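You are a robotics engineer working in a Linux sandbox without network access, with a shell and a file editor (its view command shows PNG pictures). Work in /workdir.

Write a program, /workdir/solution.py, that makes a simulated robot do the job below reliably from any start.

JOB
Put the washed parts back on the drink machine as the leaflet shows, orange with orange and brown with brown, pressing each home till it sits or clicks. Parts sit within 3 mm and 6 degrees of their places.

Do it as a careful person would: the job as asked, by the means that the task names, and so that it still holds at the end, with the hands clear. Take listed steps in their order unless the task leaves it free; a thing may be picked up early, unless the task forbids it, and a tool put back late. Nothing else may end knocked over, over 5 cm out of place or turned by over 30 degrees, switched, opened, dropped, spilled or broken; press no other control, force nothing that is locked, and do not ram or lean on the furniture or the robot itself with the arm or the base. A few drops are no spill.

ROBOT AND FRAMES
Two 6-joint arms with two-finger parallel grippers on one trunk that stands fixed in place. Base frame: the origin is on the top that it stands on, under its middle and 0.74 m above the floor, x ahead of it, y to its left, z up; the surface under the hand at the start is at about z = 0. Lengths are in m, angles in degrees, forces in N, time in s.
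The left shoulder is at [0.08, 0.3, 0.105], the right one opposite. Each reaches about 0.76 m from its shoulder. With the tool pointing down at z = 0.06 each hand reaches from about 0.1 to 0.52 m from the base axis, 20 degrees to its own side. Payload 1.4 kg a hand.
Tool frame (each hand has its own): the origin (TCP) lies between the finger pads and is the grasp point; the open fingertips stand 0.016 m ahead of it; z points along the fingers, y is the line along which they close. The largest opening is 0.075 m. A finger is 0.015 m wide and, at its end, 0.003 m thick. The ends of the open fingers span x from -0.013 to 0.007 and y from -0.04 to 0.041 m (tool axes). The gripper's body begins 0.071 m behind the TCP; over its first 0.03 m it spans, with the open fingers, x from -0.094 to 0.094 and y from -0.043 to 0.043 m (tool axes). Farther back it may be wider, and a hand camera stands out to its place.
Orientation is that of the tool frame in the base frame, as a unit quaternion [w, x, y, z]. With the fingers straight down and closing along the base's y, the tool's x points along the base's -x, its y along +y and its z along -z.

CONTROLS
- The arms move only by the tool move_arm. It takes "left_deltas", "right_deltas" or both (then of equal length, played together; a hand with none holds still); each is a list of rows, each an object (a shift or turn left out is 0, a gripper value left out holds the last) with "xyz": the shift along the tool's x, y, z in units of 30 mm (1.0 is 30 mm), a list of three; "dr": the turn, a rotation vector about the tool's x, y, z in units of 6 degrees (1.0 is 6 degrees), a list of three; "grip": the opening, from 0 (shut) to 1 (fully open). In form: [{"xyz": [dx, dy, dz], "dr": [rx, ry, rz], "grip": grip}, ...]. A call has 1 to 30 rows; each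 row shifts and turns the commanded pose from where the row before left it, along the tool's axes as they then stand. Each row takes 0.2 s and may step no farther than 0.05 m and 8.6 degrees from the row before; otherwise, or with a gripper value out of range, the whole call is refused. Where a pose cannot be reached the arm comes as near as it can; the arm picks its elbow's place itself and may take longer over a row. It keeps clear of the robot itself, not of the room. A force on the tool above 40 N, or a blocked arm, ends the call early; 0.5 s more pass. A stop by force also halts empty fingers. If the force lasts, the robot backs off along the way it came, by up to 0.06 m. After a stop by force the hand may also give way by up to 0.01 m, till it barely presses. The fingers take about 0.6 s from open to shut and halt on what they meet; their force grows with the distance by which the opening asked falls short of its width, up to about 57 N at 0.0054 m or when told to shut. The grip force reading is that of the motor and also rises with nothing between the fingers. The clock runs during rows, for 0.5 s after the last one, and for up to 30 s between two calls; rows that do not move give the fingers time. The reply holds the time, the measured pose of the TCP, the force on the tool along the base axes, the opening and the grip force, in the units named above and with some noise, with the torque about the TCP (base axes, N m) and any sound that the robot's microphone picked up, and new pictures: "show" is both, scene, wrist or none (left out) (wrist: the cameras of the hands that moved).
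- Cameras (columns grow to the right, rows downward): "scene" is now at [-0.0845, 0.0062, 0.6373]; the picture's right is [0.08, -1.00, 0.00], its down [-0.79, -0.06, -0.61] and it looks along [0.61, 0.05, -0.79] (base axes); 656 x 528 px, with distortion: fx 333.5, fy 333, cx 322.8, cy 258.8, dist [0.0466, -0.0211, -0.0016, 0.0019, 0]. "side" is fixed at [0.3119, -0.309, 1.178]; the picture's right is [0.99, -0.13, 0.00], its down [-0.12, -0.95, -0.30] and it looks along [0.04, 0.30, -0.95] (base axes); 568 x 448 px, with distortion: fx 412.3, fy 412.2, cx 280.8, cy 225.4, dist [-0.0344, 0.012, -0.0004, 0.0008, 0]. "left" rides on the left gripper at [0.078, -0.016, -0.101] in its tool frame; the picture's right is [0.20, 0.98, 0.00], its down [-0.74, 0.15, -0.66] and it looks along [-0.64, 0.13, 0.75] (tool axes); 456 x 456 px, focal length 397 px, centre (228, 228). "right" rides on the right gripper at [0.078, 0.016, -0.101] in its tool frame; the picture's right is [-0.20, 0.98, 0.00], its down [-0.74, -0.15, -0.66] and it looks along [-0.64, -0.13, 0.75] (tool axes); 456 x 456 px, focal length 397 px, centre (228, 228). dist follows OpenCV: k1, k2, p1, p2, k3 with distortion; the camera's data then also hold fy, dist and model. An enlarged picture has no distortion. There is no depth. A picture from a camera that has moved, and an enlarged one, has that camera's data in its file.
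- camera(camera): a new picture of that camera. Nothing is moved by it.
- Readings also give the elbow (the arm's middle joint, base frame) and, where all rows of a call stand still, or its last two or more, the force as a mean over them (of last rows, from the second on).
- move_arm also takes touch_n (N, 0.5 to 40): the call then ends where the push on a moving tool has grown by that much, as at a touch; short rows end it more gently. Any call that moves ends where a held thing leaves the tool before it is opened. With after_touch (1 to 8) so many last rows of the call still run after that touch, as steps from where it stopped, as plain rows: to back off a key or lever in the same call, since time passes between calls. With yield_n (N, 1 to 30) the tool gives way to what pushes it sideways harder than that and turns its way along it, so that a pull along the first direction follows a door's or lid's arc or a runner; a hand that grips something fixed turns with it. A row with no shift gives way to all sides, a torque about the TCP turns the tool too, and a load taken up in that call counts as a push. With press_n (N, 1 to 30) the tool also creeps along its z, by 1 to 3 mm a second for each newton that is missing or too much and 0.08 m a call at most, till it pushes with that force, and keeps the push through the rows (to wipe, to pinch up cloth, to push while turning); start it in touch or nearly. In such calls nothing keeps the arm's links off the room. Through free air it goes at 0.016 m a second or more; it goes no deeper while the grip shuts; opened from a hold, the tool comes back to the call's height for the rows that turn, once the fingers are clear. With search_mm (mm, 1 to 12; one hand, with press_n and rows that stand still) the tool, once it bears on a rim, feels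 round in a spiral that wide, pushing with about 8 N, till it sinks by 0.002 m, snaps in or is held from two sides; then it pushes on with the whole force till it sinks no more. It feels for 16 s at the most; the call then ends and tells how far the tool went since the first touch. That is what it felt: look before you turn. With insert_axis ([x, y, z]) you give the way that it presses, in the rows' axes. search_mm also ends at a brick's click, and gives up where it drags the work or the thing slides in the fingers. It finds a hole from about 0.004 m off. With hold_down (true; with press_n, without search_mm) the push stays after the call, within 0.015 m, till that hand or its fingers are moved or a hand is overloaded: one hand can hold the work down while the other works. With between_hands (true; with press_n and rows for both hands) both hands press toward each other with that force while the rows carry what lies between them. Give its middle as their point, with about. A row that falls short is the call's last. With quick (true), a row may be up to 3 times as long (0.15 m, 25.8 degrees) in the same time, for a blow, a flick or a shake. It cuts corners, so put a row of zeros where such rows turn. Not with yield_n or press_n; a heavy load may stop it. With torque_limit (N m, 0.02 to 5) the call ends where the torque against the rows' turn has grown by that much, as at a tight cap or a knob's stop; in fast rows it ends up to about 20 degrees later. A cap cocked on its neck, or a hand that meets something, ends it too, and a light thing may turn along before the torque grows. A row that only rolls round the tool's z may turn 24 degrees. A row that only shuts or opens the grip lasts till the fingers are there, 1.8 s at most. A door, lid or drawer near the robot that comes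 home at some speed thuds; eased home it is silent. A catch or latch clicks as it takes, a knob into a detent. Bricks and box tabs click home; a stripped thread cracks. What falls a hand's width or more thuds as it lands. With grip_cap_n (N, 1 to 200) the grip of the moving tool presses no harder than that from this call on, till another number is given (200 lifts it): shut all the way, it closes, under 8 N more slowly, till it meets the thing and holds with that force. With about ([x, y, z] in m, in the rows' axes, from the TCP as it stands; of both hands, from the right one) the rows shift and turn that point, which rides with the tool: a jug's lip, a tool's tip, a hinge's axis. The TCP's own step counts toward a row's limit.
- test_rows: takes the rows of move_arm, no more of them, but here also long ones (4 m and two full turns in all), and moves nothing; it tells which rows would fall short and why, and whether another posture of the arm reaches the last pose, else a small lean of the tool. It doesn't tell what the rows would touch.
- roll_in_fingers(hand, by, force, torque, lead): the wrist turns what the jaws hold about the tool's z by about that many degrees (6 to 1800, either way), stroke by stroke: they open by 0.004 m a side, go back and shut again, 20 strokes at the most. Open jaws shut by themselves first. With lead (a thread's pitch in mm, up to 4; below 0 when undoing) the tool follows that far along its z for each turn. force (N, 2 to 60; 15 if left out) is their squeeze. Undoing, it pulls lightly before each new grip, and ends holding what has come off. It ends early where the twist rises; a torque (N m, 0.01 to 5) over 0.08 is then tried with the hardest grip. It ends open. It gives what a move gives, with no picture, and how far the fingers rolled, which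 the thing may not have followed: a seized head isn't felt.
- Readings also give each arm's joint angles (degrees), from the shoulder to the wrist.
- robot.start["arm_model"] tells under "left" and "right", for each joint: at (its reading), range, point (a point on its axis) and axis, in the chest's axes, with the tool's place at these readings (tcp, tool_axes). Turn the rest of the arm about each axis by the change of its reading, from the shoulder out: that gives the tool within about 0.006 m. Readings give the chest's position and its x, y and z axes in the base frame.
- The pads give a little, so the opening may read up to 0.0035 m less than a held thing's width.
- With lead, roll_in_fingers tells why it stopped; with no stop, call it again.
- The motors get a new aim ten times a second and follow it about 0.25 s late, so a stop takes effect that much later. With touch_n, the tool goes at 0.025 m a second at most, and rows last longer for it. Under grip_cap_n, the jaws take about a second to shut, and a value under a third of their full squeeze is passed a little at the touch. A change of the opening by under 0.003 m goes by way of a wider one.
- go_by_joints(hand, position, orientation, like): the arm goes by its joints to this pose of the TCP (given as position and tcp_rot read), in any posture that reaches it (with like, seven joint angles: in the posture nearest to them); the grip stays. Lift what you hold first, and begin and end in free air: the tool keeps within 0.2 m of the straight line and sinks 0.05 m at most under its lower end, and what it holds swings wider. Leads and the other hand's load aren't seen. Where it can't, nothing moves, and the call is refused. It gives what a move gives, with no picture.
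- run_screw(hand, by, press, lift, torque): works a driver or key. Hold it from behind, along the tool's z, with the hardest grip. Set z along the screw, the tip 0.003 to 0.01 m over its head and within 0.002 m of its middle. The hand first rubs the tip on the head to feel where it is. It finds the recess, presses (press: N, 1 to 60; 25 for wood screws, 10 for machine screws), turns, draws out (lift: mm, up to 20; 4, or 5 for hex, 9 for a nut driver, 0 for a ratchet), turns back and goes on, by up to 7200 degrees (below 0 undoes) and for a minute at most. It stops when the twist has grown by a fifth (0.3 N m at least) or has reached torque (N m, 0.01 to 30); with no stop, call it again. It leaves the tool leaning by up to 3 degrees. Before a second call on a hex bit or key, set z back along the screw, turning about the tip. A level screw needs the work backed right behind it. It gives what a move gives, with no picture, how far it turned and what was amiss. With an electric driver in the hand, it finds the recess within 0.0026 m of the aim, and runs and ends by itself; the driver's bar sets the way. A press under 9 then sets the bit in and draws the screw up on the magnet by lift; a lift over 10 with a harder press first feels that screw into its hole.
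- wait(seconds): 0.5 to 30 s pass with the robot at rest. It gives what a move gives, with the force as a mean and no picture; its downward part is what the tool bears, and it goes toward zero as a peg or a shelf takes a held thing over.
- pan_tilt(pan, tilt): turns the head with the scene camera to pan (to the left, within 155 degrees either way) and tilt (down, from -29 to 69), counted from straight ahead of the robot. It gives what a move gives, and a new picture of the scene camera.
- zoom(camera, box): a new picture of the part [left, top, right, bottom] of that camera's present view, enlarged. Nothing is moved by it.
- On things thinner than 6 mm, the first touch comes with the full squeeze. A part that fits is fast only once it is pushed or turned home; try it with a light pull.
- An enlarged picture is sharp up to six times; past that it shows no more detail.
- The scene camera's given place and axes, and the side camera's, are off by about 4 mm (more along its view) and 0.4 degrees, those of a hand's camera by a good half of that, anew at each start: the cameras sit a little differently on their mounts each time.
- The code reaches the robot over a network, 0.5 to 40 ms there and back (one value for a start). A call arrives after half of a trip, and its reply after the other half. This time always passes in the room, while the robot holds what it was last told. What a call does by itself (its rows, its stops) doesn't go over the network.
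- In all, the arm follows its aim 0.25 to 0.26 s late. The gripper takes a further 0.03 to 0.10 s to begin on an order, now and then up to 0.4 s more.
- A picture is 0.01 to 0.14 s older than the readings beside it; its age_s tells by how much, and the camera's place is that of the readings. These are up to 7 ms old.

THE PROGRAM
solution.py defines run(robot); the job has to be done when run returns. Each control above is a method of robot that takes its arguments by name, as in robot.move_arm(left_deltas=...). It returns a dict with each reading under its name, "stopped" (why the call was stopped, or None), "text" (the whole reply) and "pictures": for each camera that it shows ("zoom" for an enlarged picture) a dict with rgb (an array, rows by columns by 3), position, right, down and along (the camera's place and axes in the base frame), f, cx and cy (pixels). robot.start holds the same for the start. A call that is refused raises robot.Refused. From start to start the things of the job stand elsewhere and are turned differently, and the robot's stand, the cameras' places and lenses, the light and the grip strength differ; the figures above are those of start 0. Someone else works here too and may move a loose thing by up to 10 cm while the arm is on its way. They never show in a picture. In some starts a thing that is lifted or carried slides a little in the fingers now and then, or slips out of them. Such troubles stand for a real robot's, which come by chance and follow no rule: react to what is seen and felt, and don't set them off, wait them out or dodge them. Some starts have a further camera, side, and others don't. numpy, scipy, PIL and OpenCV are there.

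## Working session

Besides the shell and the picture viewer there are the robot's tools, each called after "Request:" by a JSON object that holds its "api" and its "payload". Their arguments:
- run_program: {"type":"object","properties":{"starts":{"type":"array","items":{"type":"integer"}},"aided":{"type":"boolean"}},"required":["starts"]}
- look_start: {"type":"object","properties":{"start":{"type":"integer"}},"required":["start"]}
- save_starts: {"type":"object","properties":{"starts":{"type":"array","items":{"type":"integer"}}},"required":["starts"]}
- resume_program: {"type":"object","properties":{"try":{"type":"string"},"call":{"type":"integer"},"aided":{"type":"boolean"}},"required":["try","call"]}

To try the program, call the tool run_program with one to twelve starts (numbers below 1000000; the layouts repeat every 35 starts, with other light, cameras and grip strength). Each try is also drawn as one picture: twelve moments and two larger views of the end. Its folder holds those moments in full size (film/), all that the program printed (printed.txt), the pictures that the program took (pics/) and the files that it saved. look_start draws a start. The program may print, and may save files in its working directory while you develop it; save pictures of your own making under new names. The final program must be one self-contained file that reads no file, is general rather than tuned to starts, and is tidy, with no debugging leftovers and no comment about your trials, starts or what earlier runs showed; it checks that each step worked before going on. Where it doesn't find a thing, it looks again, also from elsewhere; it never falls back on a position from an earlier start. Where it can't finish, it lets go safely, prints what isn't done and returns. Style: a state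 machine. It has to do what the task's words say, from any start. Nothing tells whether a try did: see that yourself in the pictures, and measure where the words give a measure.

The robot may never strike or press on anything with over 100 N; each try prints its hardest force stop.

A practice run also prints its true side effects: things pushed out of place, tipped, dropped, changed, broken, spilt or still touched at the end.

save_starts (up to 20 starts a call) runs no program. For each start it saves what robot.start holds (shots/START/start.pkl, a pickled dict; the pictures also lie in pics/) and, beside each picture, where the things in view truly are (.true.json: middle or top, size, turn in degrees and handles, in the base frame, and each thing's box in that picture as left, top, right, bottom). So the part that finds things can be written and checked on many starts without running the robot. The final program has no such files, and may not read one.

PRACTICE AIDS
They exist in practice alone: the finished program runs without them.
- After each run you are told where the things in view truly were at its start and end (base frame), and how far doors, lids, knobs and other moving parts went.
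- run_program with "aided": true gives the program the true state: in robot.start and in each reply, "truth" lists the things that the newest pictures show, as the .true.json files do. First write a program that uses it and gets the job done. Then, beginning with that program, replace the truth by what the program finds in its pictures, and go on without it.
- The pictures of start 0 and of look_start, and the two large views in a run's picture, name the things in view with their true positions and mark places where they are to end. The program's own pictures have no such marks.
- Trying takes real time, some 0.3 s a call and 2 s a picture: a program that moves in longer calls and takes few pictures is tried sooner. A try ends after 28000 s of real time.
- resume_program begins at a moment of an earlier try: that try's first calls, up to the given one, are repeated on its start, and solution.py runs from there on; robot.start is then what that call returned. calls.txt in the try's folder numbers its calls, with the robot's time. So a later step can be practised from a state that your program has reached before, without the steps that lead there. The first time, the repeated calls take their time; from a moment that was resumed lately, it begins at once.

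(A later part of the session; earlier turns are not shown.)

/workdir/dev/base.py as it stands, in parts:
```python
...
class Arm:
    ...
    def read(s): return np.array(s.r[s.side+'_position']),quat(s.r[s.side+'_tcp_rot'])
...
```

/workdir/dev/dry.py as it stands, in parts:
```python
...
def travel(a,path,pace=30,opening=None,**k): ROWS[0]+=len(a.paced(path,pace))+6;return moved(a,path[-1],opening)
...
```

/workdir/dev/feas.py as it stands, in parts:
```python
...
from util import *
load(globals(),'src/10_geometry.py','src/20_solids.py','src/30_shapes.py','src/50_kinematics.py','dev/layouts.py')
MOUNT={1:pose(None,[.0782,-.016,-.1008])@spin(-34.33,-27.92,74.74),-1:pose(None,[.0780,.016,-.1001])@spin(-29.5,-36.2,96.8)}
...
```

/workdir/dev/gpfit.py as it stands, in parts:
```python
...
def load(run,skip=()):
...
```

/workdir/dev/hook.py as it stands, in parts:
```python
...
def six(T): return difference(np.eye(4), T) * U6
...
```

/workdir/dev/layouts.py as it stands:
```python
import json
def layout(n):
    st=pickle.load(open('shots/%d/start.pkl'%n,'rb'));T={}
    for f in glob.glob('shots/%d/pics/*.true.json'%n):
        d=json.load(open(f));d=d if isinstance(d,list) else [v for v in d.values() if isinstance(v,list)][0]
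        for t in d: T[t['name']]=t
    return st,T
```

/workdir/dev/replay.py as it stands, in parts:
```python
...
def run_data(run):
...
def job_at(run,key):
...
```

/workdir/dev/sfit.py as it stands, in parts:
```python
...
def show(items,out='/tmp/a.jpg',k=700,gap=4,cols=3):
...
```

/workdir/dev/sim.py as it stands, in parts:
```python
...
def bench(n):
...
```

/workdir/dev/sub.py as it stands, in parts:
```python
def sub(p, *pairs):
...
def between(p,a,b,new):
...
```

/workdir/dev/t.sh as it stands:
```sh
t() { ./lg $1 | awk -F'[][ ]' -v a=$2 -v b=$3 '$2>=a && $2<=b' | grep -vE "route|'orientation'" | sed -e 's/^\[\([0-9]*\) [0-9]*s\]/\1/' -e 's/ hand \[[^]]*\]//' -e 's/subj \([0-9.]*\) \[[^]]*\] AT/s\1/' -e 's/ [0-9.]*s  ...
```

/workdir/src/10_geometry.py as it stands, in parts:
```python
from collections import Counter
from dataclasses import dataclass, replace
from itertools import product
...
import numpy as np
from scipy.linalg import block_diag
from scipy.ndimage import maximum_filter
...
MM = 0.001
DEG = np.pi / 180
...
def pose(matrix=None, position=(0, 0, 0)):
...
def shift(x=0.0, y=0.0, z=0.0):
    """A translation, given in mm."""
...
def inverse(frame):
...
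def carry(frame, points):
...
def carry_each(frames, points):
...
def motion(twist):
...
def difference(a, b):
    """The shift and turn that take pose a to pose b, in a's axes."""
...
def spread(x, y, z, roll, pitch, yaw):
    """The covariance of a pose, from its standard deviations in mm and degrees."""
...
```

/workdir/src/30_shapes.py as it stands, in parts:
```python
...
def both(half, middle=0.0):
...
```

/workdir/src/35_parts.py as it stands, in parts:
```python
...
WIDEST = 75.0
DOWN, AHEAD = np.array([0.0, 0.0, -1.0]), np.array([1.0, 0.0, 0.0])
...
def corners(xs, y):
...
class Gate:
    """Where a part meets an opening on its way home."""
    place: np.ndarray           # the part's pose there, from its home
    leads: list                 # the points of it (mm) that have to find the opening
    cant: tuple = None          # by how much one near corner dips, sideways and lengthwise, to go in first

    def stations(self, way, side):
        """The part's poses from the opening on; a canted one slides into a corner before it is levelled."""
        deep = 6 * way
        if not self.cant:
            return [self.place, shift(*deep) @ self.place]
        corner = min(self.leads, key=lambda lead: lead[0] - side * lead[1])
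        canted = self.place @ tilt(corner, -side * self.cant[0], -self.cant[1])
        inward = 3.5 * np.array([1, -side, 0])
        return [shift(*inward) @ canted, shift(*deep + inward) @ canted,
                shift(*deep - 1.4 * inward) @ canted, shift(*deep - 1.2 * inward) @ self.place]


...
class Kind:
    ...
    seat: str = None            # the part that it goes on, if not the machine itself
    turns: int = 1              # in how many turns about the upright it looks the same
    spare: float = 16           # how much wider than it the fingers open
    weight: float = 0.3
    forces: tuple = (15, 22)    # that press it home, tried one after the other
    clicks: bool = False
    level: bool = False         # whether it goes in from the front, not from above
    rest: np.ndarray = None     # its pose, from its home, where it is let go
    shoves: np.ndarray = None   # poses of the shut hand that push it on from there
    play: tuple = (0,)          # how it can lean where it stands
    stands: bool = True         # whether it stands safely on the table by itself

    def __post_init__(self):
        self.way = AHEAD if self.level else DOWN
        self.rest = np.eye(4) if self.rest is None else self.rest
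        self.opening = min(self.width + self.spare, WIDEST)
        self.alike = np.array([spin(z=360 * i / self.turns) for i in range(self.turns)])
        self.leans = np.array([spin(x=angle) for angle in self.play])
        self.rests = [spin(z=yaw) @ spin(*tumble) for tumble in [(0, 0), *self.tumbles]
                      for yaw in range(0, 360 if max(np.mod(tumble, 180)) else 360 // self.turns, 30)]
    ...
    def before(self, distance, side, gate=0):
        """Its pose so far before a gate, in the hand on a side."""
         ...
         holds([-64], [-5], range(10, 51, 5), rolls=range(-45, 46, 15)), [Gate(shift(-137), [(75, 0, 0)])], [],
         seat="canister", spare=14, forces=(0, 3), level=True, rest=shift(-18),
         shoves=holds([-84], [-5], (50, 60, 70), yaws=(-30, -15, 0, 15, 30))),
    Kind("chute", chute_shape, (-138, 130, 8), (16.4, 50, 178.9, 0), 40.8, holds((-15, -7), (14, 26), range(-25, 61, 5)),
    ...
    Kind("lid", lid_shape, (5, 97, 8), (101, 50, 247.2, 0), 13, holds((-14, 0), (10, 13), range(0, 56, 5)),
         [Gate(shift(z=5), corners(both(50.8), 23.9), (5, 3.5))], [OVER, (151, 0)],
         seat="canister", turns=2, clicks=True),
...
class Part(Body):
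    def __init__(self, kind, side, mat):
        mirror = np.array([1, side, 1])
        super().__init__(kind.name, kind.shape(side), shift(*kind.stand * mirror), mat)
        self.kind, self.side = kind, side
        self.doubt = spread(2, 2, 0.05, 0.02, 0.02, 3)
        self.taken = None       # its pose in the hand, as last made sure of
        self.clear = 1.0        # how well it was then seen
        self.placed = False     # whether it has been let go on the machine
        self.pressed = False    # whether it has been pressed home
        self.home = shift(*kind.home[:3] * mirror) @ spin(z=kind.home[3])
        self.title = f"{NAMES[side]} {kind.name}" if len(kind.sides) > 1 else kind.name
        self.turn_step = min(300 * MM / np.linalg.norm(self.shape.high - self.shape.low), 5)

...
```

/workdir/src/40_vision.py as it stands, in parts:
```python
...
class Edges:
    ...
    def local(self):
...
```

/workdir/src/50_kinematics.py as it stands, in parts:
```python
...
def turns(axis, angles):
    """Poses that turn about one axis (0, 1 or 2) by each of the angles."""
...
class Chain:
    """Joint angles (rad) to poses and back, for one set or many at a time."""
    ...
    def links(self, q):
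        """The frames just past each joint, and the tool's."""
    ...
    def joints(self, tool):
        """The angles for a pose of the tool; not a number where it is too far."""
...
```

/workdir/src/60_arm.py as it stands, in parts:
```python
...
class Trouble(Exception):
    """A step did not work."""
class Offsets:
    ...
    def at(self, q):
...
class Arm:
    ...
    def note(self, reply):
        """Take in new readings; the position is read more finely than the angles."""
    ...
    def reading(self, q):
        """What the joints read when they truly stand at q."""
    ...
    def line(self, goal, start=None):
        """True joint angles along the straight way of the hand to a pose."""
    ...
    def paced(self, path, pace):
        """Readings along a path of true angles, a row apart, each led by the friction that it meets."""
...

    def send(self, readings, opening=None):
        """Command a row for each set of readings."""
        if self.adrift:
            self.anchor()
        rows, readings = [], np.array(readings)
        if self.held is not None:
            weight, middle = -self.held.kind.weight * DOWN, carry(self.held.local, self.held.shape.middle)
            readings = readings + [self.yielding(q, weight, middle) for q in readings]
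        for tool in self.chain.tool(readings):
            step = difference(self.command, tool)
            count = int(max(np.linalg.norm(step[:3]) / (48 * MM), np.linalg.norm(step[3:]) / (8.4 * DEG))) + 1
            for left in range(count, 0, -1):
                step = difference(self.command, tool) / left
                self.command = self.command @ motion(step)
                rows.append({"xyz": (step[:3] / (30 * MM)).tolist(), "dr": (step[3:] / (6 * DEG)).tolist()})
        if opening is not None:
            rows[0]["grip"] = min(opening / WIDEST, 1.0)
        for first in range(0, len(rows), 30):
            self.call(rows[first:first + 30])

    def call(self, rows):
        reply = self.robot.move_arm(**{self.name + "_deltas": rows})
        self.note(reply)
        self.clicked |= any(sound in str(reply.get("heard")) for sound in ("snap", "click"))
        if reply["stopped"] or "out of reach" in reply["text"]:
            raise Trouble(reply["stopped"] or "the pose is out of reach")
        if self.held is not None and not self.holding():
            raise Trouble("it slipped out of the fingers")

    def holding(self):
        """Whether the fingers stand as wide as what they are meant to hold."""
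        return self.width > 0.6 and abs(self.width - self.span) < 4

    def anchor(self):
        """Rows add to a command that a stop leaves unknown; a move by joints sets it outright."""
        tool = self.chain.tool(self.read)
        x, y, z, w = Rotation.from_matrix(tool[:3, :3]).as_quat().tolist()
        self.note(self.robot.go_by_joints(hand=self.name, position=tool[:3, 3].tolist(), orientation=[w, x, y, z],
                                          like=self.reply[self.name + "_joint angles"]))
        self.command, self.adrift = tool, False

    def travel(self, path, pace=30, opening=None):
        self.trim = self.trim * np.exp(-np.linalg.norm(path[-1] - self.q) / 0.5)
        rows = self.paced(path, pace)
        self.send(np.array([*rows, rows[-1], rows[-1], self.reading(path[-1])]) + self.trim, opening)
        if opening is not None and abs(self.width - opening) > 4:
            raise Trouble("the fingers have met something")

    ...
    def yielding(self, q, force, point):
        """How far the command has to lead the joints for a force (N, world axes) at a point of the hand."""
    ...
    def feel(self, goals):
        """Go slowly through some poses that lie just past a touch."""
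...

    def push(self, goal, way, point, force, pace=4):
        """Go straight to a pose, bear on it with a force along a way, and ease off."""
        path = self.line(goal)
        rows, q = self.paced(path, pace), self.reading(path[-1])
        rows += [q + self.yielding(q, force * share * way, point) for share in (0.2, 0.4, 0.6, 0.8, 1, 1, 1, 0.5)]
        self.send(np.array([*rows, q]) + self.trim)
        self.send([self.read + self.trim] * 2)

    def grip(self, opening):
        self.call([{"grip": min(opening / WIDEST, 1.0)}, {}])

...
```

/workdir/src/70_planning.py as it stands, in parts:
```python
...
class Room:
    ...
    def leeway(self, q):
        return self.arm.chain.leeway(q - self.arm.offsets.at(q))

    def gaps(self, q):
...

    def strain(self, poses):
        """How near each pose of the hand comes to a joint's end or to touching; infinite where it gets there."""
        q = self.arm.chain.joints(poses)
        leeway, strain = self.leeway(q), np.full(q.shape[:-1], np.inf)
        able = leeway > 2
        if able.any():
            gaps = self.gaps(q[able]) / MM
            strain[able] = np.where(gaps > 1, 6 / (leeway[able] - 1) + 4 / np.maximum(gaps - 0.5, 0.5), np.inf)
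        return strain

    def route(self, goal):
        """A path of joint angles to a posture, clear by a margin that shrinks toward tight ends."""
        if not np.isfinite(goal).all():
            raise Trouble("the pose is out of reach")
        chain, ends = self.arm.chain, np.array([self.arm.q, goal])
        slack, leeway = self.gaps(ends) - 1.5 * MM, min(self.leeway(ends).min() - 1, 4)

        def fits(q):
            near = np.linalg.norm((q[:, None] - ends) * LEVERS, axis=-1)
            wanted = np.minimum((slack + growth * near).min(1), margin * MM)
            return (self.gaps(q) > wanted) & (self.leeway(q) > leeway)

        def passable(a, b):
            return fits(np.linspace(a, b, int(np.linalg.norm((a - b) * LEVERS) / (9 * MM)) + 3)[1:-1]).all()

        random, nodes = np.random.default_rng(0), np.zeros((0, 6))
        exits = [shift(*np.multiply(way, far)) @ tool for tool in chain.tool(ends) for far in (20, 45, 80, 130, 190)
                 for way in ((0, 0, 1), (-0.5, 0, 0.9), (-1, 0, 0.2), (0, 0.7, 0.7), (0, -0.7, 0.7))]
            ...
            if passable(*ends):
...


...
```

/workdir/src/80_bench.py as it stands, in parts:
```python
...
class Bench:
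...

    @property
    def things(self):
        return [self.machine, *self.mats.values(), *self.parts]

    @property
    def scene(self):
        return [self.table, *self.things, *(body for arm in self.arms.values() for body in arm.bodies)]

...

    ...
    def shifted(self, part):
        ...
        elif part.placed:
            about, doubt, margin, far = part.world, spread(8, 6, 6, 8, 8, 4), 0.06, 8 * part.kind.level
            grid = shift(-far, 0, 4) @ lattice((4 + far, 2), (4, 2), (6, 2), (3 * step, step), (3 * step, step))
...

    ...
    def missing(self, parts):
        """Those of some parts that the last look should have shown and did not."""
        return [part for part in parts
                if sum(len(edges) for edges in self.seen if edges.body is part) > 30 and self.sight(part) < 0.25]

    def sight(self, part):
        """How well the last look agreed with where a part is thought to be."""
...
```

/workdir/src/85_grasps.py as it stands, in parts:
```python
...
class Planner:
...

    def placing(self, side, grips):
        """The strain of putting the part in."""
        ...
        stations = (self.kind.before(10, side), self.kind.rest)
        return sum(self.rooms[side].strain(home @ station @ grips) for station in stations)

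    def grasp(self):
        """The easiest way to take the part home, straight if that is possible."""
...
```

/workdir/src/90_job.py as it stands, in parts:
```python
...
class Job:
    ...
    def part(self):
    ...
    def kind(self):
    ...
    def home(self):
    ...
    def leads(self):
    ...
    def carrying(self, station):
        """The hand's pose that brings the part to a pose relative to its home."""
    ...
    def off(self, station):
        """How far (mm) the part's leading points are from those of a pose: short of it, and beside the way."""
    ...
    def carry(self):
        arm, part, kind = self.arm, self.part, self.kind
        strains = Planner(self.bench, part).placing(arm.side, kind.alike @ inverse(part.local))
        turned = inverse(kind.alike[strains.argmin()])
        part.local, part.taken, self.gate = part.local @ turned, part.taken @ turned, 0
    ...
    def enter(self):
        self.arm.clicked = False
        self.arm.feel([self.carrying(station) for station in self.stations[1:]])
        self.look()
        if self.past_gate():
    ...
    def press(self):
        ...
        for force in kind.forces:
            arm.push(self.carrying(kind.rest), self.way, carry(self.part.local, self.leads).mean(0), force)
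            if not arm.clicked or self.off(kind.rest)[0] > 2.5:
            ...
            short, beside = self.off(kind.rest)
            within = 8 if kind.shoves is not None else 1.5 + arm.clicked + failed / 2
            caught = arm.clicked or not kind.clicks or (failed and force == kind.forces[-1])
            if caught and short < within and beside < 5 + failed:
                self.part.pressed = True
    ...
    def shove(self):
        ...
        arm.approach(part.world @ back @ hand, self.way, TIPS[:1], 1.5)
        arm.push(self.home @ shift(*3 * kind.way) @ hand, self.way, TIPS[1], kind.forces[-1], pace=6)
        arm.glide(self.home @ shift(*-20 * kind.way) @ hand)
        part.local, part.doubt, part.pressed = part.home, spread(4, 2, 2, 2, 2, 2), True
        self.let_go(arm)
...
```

```bash
cd /workdir && cat > /tmp/a.py <<'E'
exec(open('/workdir/dev/replay.py').read())
def cmds(run,h,upto,show):
    d,D=run_data(run);st=D['calls'][0][2];ch=Chain(st,h,1 if h=='left' else -1);T=None;mx=[]
    for name,kw,r in D['calls'][1:]:
        if name=='go_by_joints' and kw['hand']==h:
            w,x,y,z=kw['orientation'];T=pose(Rotation.from_quat([x,y,z,w]).as_matrix(),kw['position'])
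        if name=='move_arm' and h+'_deltas' in kw and T is not None:
            Q=[]
            for row in kw[h+'_deltas']:
                T=T@motion(np.r_[np.array(row.get('xyz',[0,0,0]))*.03,np.array(row.get('dr',[0,0,0]))*6*DEG]);Q.append(ch.joints(T)/DEG)
            Q=np.array(Q);bad='out of reach' in r['text'] or r['stopped']
            if r['n'] in show: print(r['n']);print(Q[:show[r['n']]].round(1))
            if not bad: mx.append(Q)
            else: T=None
    return np.vstack(mx)
a=cmds('024_start6','left',0,{175:5,196:3});b=cmds('024_start10','right',0,{253:3});c=cmds('024_start6','right',0,{730:20,742:2});cmds('024_start11','right',0,{734:5})
A=[]
for n in range(5,13):
    for h in('left','right'): A.append(cmds('024_start%d'%n,h,0,{}))
A=np.vstack(A);print(np.nanmin(A,0),np.nanmax(A,0));print(np.sort(A[:,3])[-30:]);np.save('/tmp/okq.npy',A)
E
python3 /tmp/a.py
```

```text
175
[[  5.1 -11.7 121.4  74.9 127.9  96.6]
 [  7.2 -11.1 114.7  82.5 127.2 101. ]
 [  9.4 -10.5 108.   90.2 126.4 105.4]
 [ 11.5  -9.8 101.2  98.  125.7 109.8]
 [ 13.6  -9.2  94.4 105.8 125.  114.2]]
196
[[ 10.2 -12.3 105.2  95.  126.  106. ]
 [ 13.9  -8.6  98.7 100.5 124.9 110.5]
 [ 18.6  -3.   91.5 105.7 123.6 115.8]]
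253
[[ 29.7 -14.5 111.1  91.2 115.9 100.7]
 [ 32.9 -10.3 103.9  94.5 114.7 102.9]
 [ 36.2  -6.   96.5  97.7 113.4 105.2]]
730
[[ 39.3 -26.   94.2  62.5  73.9 -14.7]
 [ 34.3 -27.3  98.6  59.7  73.6 -16.4]
 [ 29.2 -28.5 103.   57.   73.5 -18.1]
 [ 24.2 -29.6 107.3  54.4  73.3 -19.8]
 [ 19.3 -30.8 111.6  51.7  73.2 -21.5]
 [ 14.3 -31.9 115.8  49.1  73.  -23.2]
 [  9.3 -33.  120.   46.4  72.9 -24.9]
 [  4.4 -34.1 124.2  43.8  72.7 -26.7]
 [ -0.6 -35.2 128.4  41.2  72.5 -28.4]
 [ -5.7 -36.4 132.5  38.6  72.3 -30.2]
 [-10.7 -37.5 136.7  36.   72.1 -32. ]
 [-15.9 -38.6 140.9  33.4  71.9 -33.9]
 [-20.3 -40.4 144.5  31.6  71.4 -33. ]
 [-23.6 -43.2 147.3  30.8  70.6 -28.9]
 [-27.1 -46.  150.2  30.   69.7 -25.5]
 [-30.6 -48.9 153.   29.2  68.7 -22.2]
 [-34.2 -51.7 155.9  28.4  67.7 -19. ]
 [-34.2 -51.7 155.9  28.4  67.7 -19. ]
 [-34.2 -51.7 155.9  28.4  67.7 -19. ]
 [-33.5 -51.1 155.1  29.3  68.7 -19.7]]
742
[[-30.9 -49.6 150.   33.1  69.7 -21.2]
 [-30.8 -49.3 147.2  35.5  69.9 -21. ]]
734
[[-28.3 -38.9 144.7  37.8  78.  -18.4]
 [-28.4 -38.7 147.   35.3  78.  -18.4]
 [-28.4 -38.4 149.4  32.7  78.  -18.4]
 [-29.2 -38.  151.6  30.   76.4 -19.3]
 [-29.3 -37.4 153.9  27.2  76.3 -19.3]]
[ -69.57  -52.93   35.49   -6.92   31.39 -104.98] [126.98  54.98 155.96  86.83 161.48 103.06]
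[84.93 84.95 85.02 85.07 85.08 85.09 85.2  85.32 85.32 85.32 85.53 85.59 85.59 85.59 85.72 85.72 85.72 85.83 85.83 85.83 85.93 85.97 85.97 85.97 85.99 85.99 85.99 86.83 86.83 86.83]
```

```bash
cd /workdir && cat > /tmp/b.py <<'E'
exec(open('/workdir/dev/sim.py').read())
b=bench(6);A=np.load('/tmp/okq.npy');A=A[np.isfinite(A).all(1)]
bad=np.array([[-34.2,-51.7,155.9,28.4,67.7,-19],[-30.9,-49.6,150,33.1,69.7,-21.2],[-28.4,-38.7,147,35.3,78,-18.4],[-30.6,-48.9,153,29.2,68.7,-22.2],[-28.3,-38.9,144.7,37.8,78,-18.4],[-31.4,-50.2,153.5,29.5,69.2,-21.5]])
a=b.arms[-1];print(a.chain.base[:3,3],a.chain.shoulder,a.eye.local[:3,3])
def feats(Q):
    F=a.chain.links(Q*DEG);T=F[-1];out={}
    for nm,p in dict(cam=a.eye.local[:3,3],camback=carry(a.eye.local,[0,0,-.02]),wrist=[-.044,0,-.166],body=[-.044,0,-.11],b2=[.0,0,-.11]).items():
        P=carry_each(T,np.array([p]))[:,0];r=P-a.chain.base[:3,3]
        out[nm+'_r']=np.hypot(r[:,0],r[:,1])*1e3;out[nm+'_z']=P[:,2]*1e3
        out[nm+'_sh']=np.linalg.norm(P-F[1][:,:3,3],axis=1)*1e3
        L=carry_each(np.linalg.inv(F[1]),P[:,None])[:,0];L[:,2]-=np.clip(L[:,2],0,.264);out[nm+'_up']=np.linalg.norm(L,axis=1)*1e3
    return out
fa,fb=feats(A),feats(bad)
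for k in fa: print(k,fb[k].round(),'ok min',np.sort(fa[k])[[0,5,20,100,300]].round())
i=np.argsort(fa['cam_sh'])[:200:10];print(np.c_[A[i],fa['cam_sh'][i],fa['cam_r'][i],fa['cam_z'][i]].round())
E
python3 /tmp/b.py
```

```text
[ 0.06 -0.3   0.1 ] 0.020000999975001255 [ 0.08  0.02 -0.1 ]
cam_r [90. 95. 95. 99. 95. 96.] ok min [25. 27. 27. 58. 69.]
cam_z [ 80. 103. 103.  89. 114.  89.] ok min [22. 25. 29. 40. 46.]
cam_sh [74. 75. 75. 80. 75. 78.] ok min [ 77.  78.  78.  89. 111.]
cam_up [74. 75. 75. 80. 75. 78.] ok min [ 76.  77.  78.  84. 103.]
camback_r [71. 77. 77. 81. 76. 78.] ok min [ 6.  8.  9. 41. 54.]
camback_z [ 79. 103. 107.  89. 118.  88.] ok min [17. 20. 28. 39. 45.]
camback_sh [58. 57. 57. 64. 58. 61.] ok min [ 61.  61.  63.  81. 106.]
camback_up [58. 57. 57. 64. 58. 61.] ok min [61. 61. 63. 74. 97.]
wrist_r [120. 125. 151. 127. 150. 124.] ok min [ 62.  63.  65.  94. 114.]
wrist_z [216. 240. 231. 226. 242. 225.] ok min [161. 161. 167. 174. 179.]
wrist_sh [150. 171. 182. 162. 189. 159.] ok min [147. 149. 156. 173. 190.]
wrist_up [150. 170. 181. 162. 187. 159.] ok min [145. 147. 152. 166. 184.]
body_r [159. 164. 183. 167. 183. 164.] ok min [101. 103. 105. 127. 138.]
body_z [181. 203. 187. 190. 197. 190.] ok min [124. 124. 131. 136. 140.]
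body_sh [159. 175. 183. 170. 188. 167.] ok min [125. 126. 132. 149. 175.]
body_up [159. 175. 183. 170. 188. 167.] ok min [125. 126. 132. 148. 173.]
b2_r [134. 139. 151. 142. 151. 139.] ok min [ 73.  74.  76. 103. 117.]
b2_z [147. 170. 160. 156. 170. 156.] ok min [ 91.  92.  99. 106. 110.]
b2_sh [122. 135. 142. 132. 146. 129.] ok min [114. 116. 122. 135. 152.]
b2_up [122. 135. 142. 132. 146. 129.] ok min [114. 116. 122. 134. 152.]
[[-29. -40. 142.  41.  77. -19.  77.  94. 126.]
 [-28. -40. 143.  40.  75. -20.  78.  96. 123.]
 [-28. -40. 143.  40.  76. -20.  78.  96. 123.]
 [-28. -40. 143.  40.  76. -20.  78.  96. 123.]
 [-22. -41. 145.  38.  78. -21.  79.  98. 117.]
 [-24. -39. 152.  30.  76. -22.  81.  98.  84.]
 [-25. -13. 134.  60.  92. -21.  83.  88. 150.]
 [ -4. -28. 137.  50.  75. -31.  85.  99. 134.]
 [-28. -38. 137.  46.  78. -19.  87.  95. 149.]
 [-29. -39. 136.  47.  77. -19.  87.  93. 153.]
 [-39. -45. 146.  35.  64. -28.  89. 109. 113.]
 [-34. -36. 133.  50.  79. -18.  93.  93. 162.]
 [-18.  -2. 128.  66.  95. -12.  96.  97. 161.]
 [-25. -14. 129.  66.  91. -21.  98.  89. 174.]
 [-37. -34. 130.  52.  82. -16. 100.  94. 173.]
 [ 23. -48. 124.  73.  59. -38. 102.  43. 203.]
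 [-41. -32. 146.  32.  54. -30. 103. 122.  91.]
 [ 13. -29. 126.  60.  77. -20. 104.  86. 185.]
 [ 15. -34. 125.  76.  54. -55. 105.  86. 185.]
 [ 16. -41. 125.  75.  60. -50. 106.  72. 195.]]
```

```bash
cd /workdir && cat > /tmp/a.py <<'E'
exec(open('/workdir/dev/replay.py').read())
import re
for dd in sorted(glob.glob('/workdir/runs/02[34]_*'),key=lambda s:(s[-11:-7],len(s),s)):
    run=os.path.basename(dd);D=pickle.load(open(dd+'/calls.pkl','rb'));C=[c for c in D['calls'] if 'left_width' in c[2]]
    for h in('left','right'):
        t0=None
        for a,b in zip(C,C[1:]):
            ra,rb=a[2],b[2];rows=b[1].get(h+'_deltas',[])
            g=[r['grip'] for r in rows if 'grip' in r]
            if g and g[0]==0 and rb[h+'_width']>.0006: t0=rb['time'];p0=np.array(rb[h+'_position']);w0=rb[h+'_width'];continue
            if g: t0=None
            if t0 and (abs(rb[h+'_width']-w0)>.004 or abs(rb[h+'_width'])<.0005 or ('left the tool' in rb['text'] and rows)):
                print(run,rb['n'],h,'w0 %.1f w %.1f'%(w0*1e3,rb[h+'_width']*1e3),'dt %.1f..%.1f'%(ra['time']-t0,rb['time']-t0),'moved',(np.array(ra[h+'_position'])-p0)*1e3,(np.array(rb[h+'_position'])-p0)*1e3,len(rows),(rb['stopped'] or '')[:60],rb.get('heard'));t0=None
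    del D
E
python3 /tmp/a.py; grep -h "shifted" runs/024_start*/log.txt | awk '{print $4,$5}' | sort | uniq -c | sort -rn | head -20
```

```text
023_start4 28 left w0 2.4 w 0.0 dt 7.5..17.9 moved [-4.8  0.2 25.1] [-396.7 -238.9   65.4] 30  thud
023_start4 353 left w0 13.8 w 0.0 dt 0.0..2.0 moved [0. 0. 0.] [-0.7 -1.5 33.5] 6  None
024_start9 87 right w0 3.4 w 0.4 dt 20.6..22.8 moved [-380.1  366.2  158. ] [-392.   375.1   18.7] 8  None
024_start10 49 left w0 2.1 w 0.0 dt 0.0..1.8 moved [0. 0. 0.] [-0.7  0.8 24.4] 6 stopped in row 5 (left hand): the held thing left the tool;  None
024_start11 568 right w0 14.4 w 0.0 dt 5.3..9.8 moved [-2.  -1.5 30.1] [-160.2   85.5  185.1] 16 stopped in row 11 (right hand): the held thing left the tool None
     43 right auger
     34 left auger
     13 pan True
      4 grille True
      2 right trap
      2 left trap
      1 right nozzle
      1 right lid
      1 right funnel
      1 right canister
      1 panel True
      1 left chute
```

```bash
cd /workdir && cat > /tmp/a.py <<'E'
exec(open('/workdir/dev/replay.py').read())
for run,n in(('024_start6',172),('024_start10',251)):
    d,D=run_data(run);n=max(k for k in D['snaps'] if isinstance(k,int) and k<=n)
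    j=job_at(run,n);p=j.part;a=j.arm;print(n,j.more,p.title,a.name,six(inverse(p.local)),six(j.grasp.grip),j.grasp.strain)
    P=Planner(j.bench,p);G=p.kind.alike@inverse(p.local);R=P.rooms[a.side]
    for st in(p.kind.before(10,a.side),p.kind.rest):
        q=a.chain.joints(j.home@st@G);print(R.leeway(q).round());print((R.gaps(np.nan_to_num(q))/MM).round())
E
python3 /tmp/a.py; grep -E "== pick" runs/024_start{6,10}/log.txt | cut -c1-150
```

```text
172 {'state': 'carry'} left nozzle left [   0.3    -6.32   37.43 -103.57  104.18   39.37] [  -0.     -6.8    38.61 -104.09  104.09   37.89] 4.285815732528709
[-38. -45. -49. -58. -57. -47. -41. -33. -24. -12.   1.  15.  28.  38.  43.  44.  44.  40.  32.  20.   7.  -7. -19. -30.]
[ 3.  2.  2.  2.  2.  2.  2.  5.  6.  6.  5.  6.  8.  9.  9. 10. 13. 17. 17. 17. 13. 10.  8.  9.]
[-30. -39. -49. -58. -57. -47. -37. -25. -16.  -5.   8.  22.  35.  42.  38.  37.  38.  41.  38.  27.  13.   0. -12. -22.]
[ -3. -23. -23. -23. -23. -23. -23. -23.  -7.  -8.  -8.  -7.  -2.   1.   1.   1.   1.   1.   1.   1.   1.   1.  -8.  -6.]
248 {'state': 'carry'} right nozzle right [ -1.39   5.82  37.7   94.31 121.88 -25.33] [ -1.58   5.89  39.36  93.91 122.39 -25.16] 5.086156081306624
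[-39. -28. -16.  -5.   7.  16.  24.  29.  31.  31.  27.  21.  13.   2.  -9. -21. -32. -44. -90. -90. -90. -90. -90. -90.]
[ 8.  7.  9. 12. 16. 17. 17. 12.  9.  7.  8.  9.  6.  5.  6.  9. 12. 15. 36. 36. 36. 36. 36. 36.]
[-28. -19.  -8.   3.  14.  24.  31.  36.  38.  38.  34.  28.  20.  10.  -2. -13. -23. -31. -39. -44. -55. -57. -45. -36.]
[ 0.  0.  0.  0.  0.  0.  0.  0.  0.  0.  0. -1. -3. -6. -6. -3. -2. -6. -6. -3. -6. -6. -6. -1.]
runs/024_start6/log.txt:[18 80s] == pick pan grasp left 3.5 [-46. -55.  22. 116. 116. -21.] False
runs/024_start6/log.txt:[28 112s] == pick pan grasp left 3.7 [-46. -55.  22. 116. 116. -21.] False
runs/024_start6/log.txt:[79 276s] == pick grille grasp right 9.0 [-25.   0.  24.   0. 165.   0.] [100. 120.   0.   0.   0.  90.]
runs/024_start6/log.txt:[95 343s] == pick grille grasp right 4.0 [-40.   0.  23.   0. 135.   0.] False
runs/024_start6/log.txt:[111 399s] == pick grille grasp right 3.8 [  40.   -0.   23. -166.    0.   69.] False
runs/024_start6/log.txt:[164 664s] == pick left nozzle grasp left 4.3 [  -0.   -7.   39. -104.  104.   38.] False
runs/024_start6/log.txt:[217 763s] == pick right nozzle grasp right 4.4 [ -2.  -7.  39. -88. 115.  32.] False
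runs/024_start6/log.txt:[247 897s] == pick right funnel grasp right 1.8 [  -0.   -6.   39. -107.  107.   34.] False
runs/024_start6/log.txt:[279 1032s] == pick right trap grasp right 2.6 [   2.   -7.   22. -119.   91.   43.] False
runs/024_start6/log.txt:[312 1153s] == pick left canister grasp left 1.7 [  3.   0.  74.   0. 135.   0.] False
runs/024_start6/log.txt:[342 1251s] == pick right canister grasp right 1.9 [  3.   0.  73.   0. 130.   0.] False
runs/024_start6/log.txt:[377 1402s] == pick left auger grasp left 3.3 [-70.   3.  11.  -5. 149. -20.] False
runs/024_start6/log.txt:[560 1943s] == pick right auger grasp right 4.2 [-69.  -3.  12.   3. 164.  22.] False
runs/024_start6/log.txt:[689 2269s] == pick left chute grasp left 2.5 [-14.   0.  42.   0. 135.   0.] False
runs/024_start6/log.txt:[728 2392s] == pick right chute grasp right 6.5 [-14.   0.  30.   0. 140.   0.] False
runs/024_start6/log.txt:[755 2427s] == pick left lid grasp left 2.8 [ -7.   0.  29.   0. 140.   0.] False
runs/024_start6/log.txt:[780 2490s] == pick right lid grasp right 3.2 [ -7.   0.  29.   0. 135.   0.] False
runs/024_start6/log.txt:[793 2516s] == pick panel grasp left 3.9 [-82.   0.  55.   0. 130.   0.] False
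runs/024_start10/log.txt:[18 77s] == pick pan grasp left 3.7 [-46. -55.  22. 116. 116. -21.] False
runs/024_start10/log.txt:[30 120s] == pick pan grasp left 6.5 [-46. -55.  22. 116. 116. -21.] False
runs/024_start10/log.txt:[42 160s] == pick pan grasp left 10.3 [-46. -37.  20. 127. 127.  -0.] [140.  30.   0.   0.   0.   0.]
runs/024_start10/log.txt:[56 196s] == pick pan grasp left 9.7 [-46. -37.  20. 127. 127.  -0.] [140.  30.   0.   0.   0.   0.]
runs/024_start10/log.txt:[72 250s] == pick pan grasp left 2.8 [-46.  24.  21. 122. 122. -11.] False
runs/024_start10/log.txt:[122 465s] == pick grille grasp right 9.1 [ -5.   0.  24.   0. 165.   0.] [100. 120.   0.   0.   0.  90.]
runs/024_start10/log.txt:[175 663s] == pick left nozzle grasp left 4.3 [  -0.   -6.   39. -107.  107.   34.] False
runs/024_start10/log.txt:[188 688s] == pick left nozzle grasp left 4.3 [  -0.   -6.   39. -107.  107.   34.] False
runs/024_start10/log.txt:[216 758s] == pick right nozzle grasp right 4.9 [ -2.  -6.  39. -94. 122.  25.] False
runs/024_start10/log.txt:[228 793s] == pick right nozzle grasp right 5.1 [ -2.   6.  39.  94. 122. -25.] False
runs/024_start10/log.txt:[281 934s] == pick left funnel grasp left 1.8 [ -4.   6.  38.  69. 120. -29.] False
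runs/024_start10/log.txt:[322 1077s] == pick left trap grasp left 2.6 [  0.   6.  23. 107. 107. -34.] False
runs/024_start10/log.txt:[336 1123s] == pick left trap grasp left 2.8 [  0.   7.  22. 101. 101. -42.] False
runs/024_start10/log.txt:[371 1254s] == pick left canister grasp left 1.6 [  3.   0.  73.   0. 130.   0.] False
runs/024_start10/log.txt:[401 1379s] == pick right canister grasp right 2.4 [  3.   0.  74.   0. 135.   0.] False
runs/024_start10/log.txt:[443 1529s] == pick left auger grasp left 3.3 [-70.   3.  11.  -5. 149. -20.] False
runs/024_start10/log.txt:[627 2020s] == pick right auger grasp right 5.4 [-69.  -3.  12.   3. 164.  22.] False
runs/024_start10/log.txt:[799 2433s] == pick left chute grasp left 2.5 [-14.   0.  42.   0. 135.   0.] False
runs/024_start10/log.txt:[844 2626s] == pick right chute grasp right 8.1 [  -8.    0.   44.   -0. -165.   -0.] [  60. -120.    0.    0.    0.   30.]
runs/024_start10/log.txt:[860 2673s] == pick right chute grasp right 2.6 [-14.   0.  41.   0. 130.   0.] False
runs/024_start10/log.txt:[905 2889s] == pick left lid grasp left 2.3 [ -7.   0.  29.   0. 140.   0.] False
runs/024_start10/log.txt:[1167 3939s] == pick right lid grasp right 6.4 [ -5.   0.  30.   0. 160.   0.] [100.  90.   0.   0.   0. 120.]
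runs/024_start10/log.txt:[1183 3979s] == pick right lid grasp right 2.2 [ -7.   0.  28.   0. 130.   0.] False
runs/024_start10/log.txt:[1434 4778s] == pick panel grasp left 4.1 [ 53.   0.  55.   0. 130.   0.] False
```

```bash
cd /workdir && . dev/t.sh; t 024_start6 377 470 170
```

```text
377 r+ 0.75 s0.72 [0.1 -0.2 -0.4 -0.1 0.5 -0.2] T [0 0 0] -90,0 ERR [0.6 -0.1 -0.2] 
377 == plan left auger
377 == pick left auger grasp left 3.3 [-70 3 11 -5 149 -20] False
379 l 0.67 subj 0.61 [-0.2 -0.9 0 0 0 -0.6] T [35 143 -172] -91,0 ERR [-1.5 0.8 -0.1] 
382 l 0.69 subj 0.41 [-0.1 0.1 -0.1 0.1 -0.1 -0.3] T [35 143 -172] -91,0 ERR [-1.9 1.6 -0.1] 
382 == lift left auger
384 l 0.66 s0.58 [28.7 145 -144 0.1 1.1 -1.7] T [31 144 -144] -91,1 ERR [-1.6 0.5 0.5] 
384 == carry left auger
386 r 0.69
390 l+ 0.68 s0.62 [-153.1 2.5 -2.6 0.7 0.4 -0.6] T [-153 3 -4] -91,1 ERR [0.1 -0.5 0.9] GONE [right nozzle
390 == align left auger
395 l+ 0.68 s0.59 [-138.9 0.6 -1.2 0 1.1 0.3] T [-139 1 0] -89,0 ERR [0.3 -0.4 -0.7] GONE [right nozzle
402 l+ 0.68 s0.58 [-139 -0.6 -0.4 0.1 0.6 -0.1] T [-139 0 0] -90,0 ERR [0.1 -0.6 -0.9] 
408 l+ 0.68 s0.60 [-139.3 0.5 -1.3 0.2 0.5 0 ] T [-139 2 0] -89,1 ERR [-0.2 -1.5 -0.8] GONE [right 
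408 == enter left auger
412 l+ 0.69 s0.61 [-131.6 -0.5 2.8 0 -1.8 -0.5] T [-132 0 2] -89,1 ERR [0.5 -0.5 1.3] 
412 == press left auger
418 l+ 0.74 s0.52 [-20.2 -2.5 3.1 -0.5 -1.7 -0.6] T [-21 -1 0] -89,1 ERR [1 -1.9 2.6] 
423 l+ 0.75 s0.50 [-19.7 -2.6 3.5 -0.5 -1.4 -0.6] T [-20 -1 0] -89,1 ERR [0.4 -2 3 ] 
423 TROUBLE (it does not go all the way in) [press]
424 == recover left auger
427 l+ 0.75 s0.49 [-19.7 -2.7 3.6 -0.4 -1.5 -0.7] T [-20 -1 0] -89,1 ERR [0.4 -2.1 3.1] 
427 == press left auger
433 l+ 0.75 s0.51 [-19.6 -2.5 3.5 -0.5 -1.4 -0.7] T [-20 -1 0] -89,1 ERR [0.6 -1.9 3 ] 
438 l+ 0.75 s0.51 [-19.4 -2.6 3.5 -0.4 -1.4 -0.7] T [-20 -1 0] -89,1 ERR [0.8 -2 3 ] 
438 TROUBLE (it does not go all the way in) [press]
439 == recover left auger
442 l+ 0.75 s0.51 [-19.5 -2.6 3.5 -0.4 -1.4 -0.7] T [-20 -1 0] -89,1 ERR [0.7 -2 3 ] 
442 == press left auger
448 l+ 0.75 s0.50 [-19.5 -2.6 3.5 -0.4 -1.3 -0.6] T [-20 -1 0] -89,1 ERR [0.6 -2 3 ] 
448 == release left auger
450 == shove left auger
454 l+ 0.74 s0.63 [-19.2 -2.5 2.3 -0.4 -2.2 -0.7] T [-20 -1 0] -89,0 ERR [0.9 -1.9 2.9] 
460 == check left auger
463 shifted left auger True 0.40 [-6 -2.8 0.5 2.1 -0.5 -2.9] NOW [362 90 196 2 0 -3] T [-7 0 0] -90,0 ERR [0.3 -3.2 0.7]
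463 l+ 0.75 s0.59 [-7 -3.5 0.2 2.1 -0.3 -3.3] T [-7 0 0] -90,0 ERR [0.1 -4 0.7] 
465 l 0.68 2.8s GONE [right nozzle] 
468 r 0.73
```

```bash
cd /workdir && cp -r src old/src_ctx8 && cat > /tmp/e.py <<'E'
exec(open('/workdir/dev/sub.py').read())
sub('src/35_parts.py',
 ('''    cant: tuple = None          # by how much one near corner dips, sideways and lengthwise, to go in first
''','''    cant: tuple = None          # by how much one near corner dips, sideways and lengthwise, to go in first
    force: float = 0            # that it takes to get in, where a touch is not enough
'''),
 ('''    shoves: np.ndarray = None   # poses of the shut hand that push it on from there
''','''    shoves: np.ndarray = None   # poses of the shut hand that push it on from there
    wiggle: float = 0           # the force that rocks it meanwhile
    slack: tuple = (8, 6, 6, 8, 8, 4)   # how far it can be from its home once it is in
'''),
 ('''seat="canister", spare=14, forces=(0, 3), level=True, rest=shift(-18),
''','''seat="canister", spare=14, forces=(1, 4), level=True, rest=shift(-18), wiggle=3, slack=(10, 0.5, 0.5, 0.1, 0.3, 0.3),
'''),
 ("corners(both(50.8), 23.9), (5, 3.5))]","corners(both(50.8), 23.9), force=5)]"),
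 ("# whether it has been let go on the machine","# whether it has been let go on the machine"))
between('src/60_arm.py','    def send(self','    def holding(self','''    def send(self, readings, opening=None):
        """Command a row for each set of readings."""
        if self.adrift:
            self.anchor()
        rows, commands, readings = [], [self.command], np.array(readings)
        if self.held is not None:
            weight, middle = -self.held.kind.weight * DOWN, carry(self.held.local, self.held.shape.middle)
            readings = readings + [self.yielding(q, weight, middle) for q in readings]
        for tool in self.chain.tool(np.clip(readings, *self.chain.limits + [[1.5 * DEG], [-1.5 * DEG]])):
            step = difference(commands[-1], tool)
            count = int(max(np.linalg.norm(step[:3]) / (48 * MM), np.linalg.norm(step[3:]) / (8.4 * DEG))) + 1
            for left in range(count, 0, -1):
                step = difference(commands[-1], tool) / left
                commands.append(commands[-1] @ motion(step))
                rows.append({"xyz": (step[:3] / (30 * MM)).tolist(), "dr": (step[3:] / (6 * DEG)).tolist()})
        if opening is not None:
            rows[0]["grip"] = min(opening / WIDEST, 1.0)
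        for first in range(0, len(rows), 30):
            self.command = commands[min(first + 30, len(rows))]
            self.call(rows[first:first + 30])

    def call(self, rows):
        reply = self.robot.move_arm(**{self.name + "_deltas": rows})
        self.note(reply)
        self.clicked |= any(sound in str(reply.get("heard")) for sound in ("snap", "click"))
        if reply["stopped"] or "out of reach" in reply["text"]:
            self.command = self.chain.tool(self.read)
            raise Trouble(reply["stopped"] or "the pose is out of reach")
        if self.held is not None and not self.holding():
            raise Trouble("it slipped out of the fingers")

''')
between('src/60_arm.py','    def anchor(self','    def travel(self','''    def anchor(self):
        """Rows add to a command that a stop leaves uncertain; a move by joints, where granted, sets it outright."""
        tool = self.chain.tool(self.read)
        x, y, z, w = Rotation.from_matrix(tool[:3, :3]).as_quat().tolist()
        with suppress(self.robot.Refused):
            self.note(self.robot.go_by_joints(hand=self.name, position=tool[:3, 3].tolist(), orientation=[w, x, y, z],
                                              like=self.reply[self.name + "_joint angles"]))
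            self.command, self.adrift = tool, False

''')
between('src/60_arm.py','    def push(self','    def grip(self','''    def push(self, goal, way, point, force, pace=4, wiggle=0):
        """Go straight to a pose, bear on it with a force along a way, perhaps with a circling one across, and ease off."""
        path = self.line(goal)
        rows, q = self.paced(path, pace), self.reading(path[-1])
        circle = turns(2, np.arange(20 if wiggle else 0) * np.pi / 4)[:, 0, :2] @ null_space([way]).T
        forces = [*np.outer((0.2, 0.4, 0.6, 0.8, 1), force * way), *(force * way + wiggle * circle),
                  *np.outer((1, 1, 0.5), force * way)]
        self.send(np.array([*rows, *(q + self.yielding(q, lead, point) for lead in forces), q]) + self.trim)
        self.send([self.read + self.trim] * 2)

''')
sub('src/10_geometry.py',("from dataclasses import","from contextlib import suppress\nfrom dataclasses import"),("import block_diag","import block_diag, null_space"))
sub('src/70_planning.py',
 ('''        return self.arm.chain.leeway(q - self.arm.offsets.at(q))
''','''        """Degrees left before the arm refuses a posture, for a joint's sake or the camera's, at the shoulder."""
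        read = q - self.arm.offsets.at(q)
        frames = self.arm.chain.links(read)
        apart = np.linalg.norm((frames[-1] @ self.arm.eye.local - frames[1])[..., :3, 3], axis=-1) / MM
        return np.fmin(self.arm.chain.leeway(read), (apart - 80) / 2.5)
'''),
 ('''    def strain(self, poses):
        """How near each pose of the hand comes to a joint's end or to touching; infinite where it gets there."""
        q = self.arm.chain.joints(poses)
        leeway, strain = self.leeway(q), np.full(q.shape[:-1], np.inf)
        able = leeway > 2
        if able.any():
            gaps = self.gaps(q[able]) / MM
''','''    def strain(self, poses, give=0):
        """How near each pose of the hand comes to a joint's end or to touching; infinite where it gets there."""
        q = self.arm.chain.joints(poses)
        leeway, strain = self.leeway(q) + give / 3, np.full(q.shape[:-1], np.inf)
        able = leeway > 2
        if able.any():
            gaps = self.gaps(q[able]) / MM + give
'''),
 ('''        if not np.isfinite(goal).all():
''','''        if self.leeway(goal) < -1:
'''))
sub('src/85_grasps.py',
 ('''    def placing(self, side, grips):''','''    def placing(self, side, grips, give=0):'''),
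 ("strain(home @ station @ grips) for","strain(home @ station @ grips, give) for"))
sub('src/80_bench.py',
 ("part.world, spread(8, 6, 6, 8, 8, 4), 0.06,","part.world, spread(*part.kind.slack), 0.06,"),
 ('''        return [part for part in parts
                if sum(len(edges) for edges in self.seen if edges.body is part) > 30 and self.sight(part) < 0.25]
''','''        due = Counter()
        for edges in self.seen:
            due[edges.body] += (edges.local()[:, 2] > 0.12).sum()
        return [part for part in parts if due[part] > 40 and self.sight(part) < 0.22]
'''))
sub('src/90_job.py',
 ("kind.alike @ inverse(part.local))\n","kind.alike @ inverse(part.local), 4)\n"),
 ('''        self.arm.clicked = False
        self.arm.feel([self.carrying(station) for station in self.stations[1:]])
''','''        arm, force = self.arm, self.kind.gates[self.gate].force
        arm.clicked = False
        if force:
            arm.push(self.carrying(self.before(-2)), self.way, self.leading, force, wiggle=self.misses % 2 * force / 2)
        else:
            arm.feel([self.carrying(station) for station in self.stations[1:]])
'''),
 ('''    @property
    def stations(self):''','''    @property
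    def leading(self):
        """The middle of the leading points, in the hand."""
        return carry(self.part.local, self.leads.mean(0))

    @property
    def stations(self):'''),
 ("self.way, carry(self.part.local, self.leads).mean(0), force)","self.way, self.leading, force)"),
 ('''            within = 8 if kind.shoves is not None else 1.5 + arm.clicked + failed / 2
''','''            within = 8 if kind.shoves is not None else 1.5 + arm.clicked + failed / 2
'''),
 ("short < within and beside < 5 + failed:","short < within and beside < within + 3.5:"),
 ("TIPS[1], kind.forces[-1], pace=6)","TIPS[1], kind.forces[-1], 6, kind.wiggle)"),
 ("part.home, spread(4, 2, 2, 2, 2, 2), True","part.home, spread(*kind.slack) / 8, True"))
E
python3 /tmp/e.py && python3 build.py "ONLY=['canister','auger','lid']" SKIP=1 && timeout 500 python3 dev/dry.py 6
```

```text
2274 lines
6 66s travel 411s ['pan:carry:4s', 'stage:grille', 'grille:set_down:5s', 'grille:carry:3s', 'stage:right chute']
```

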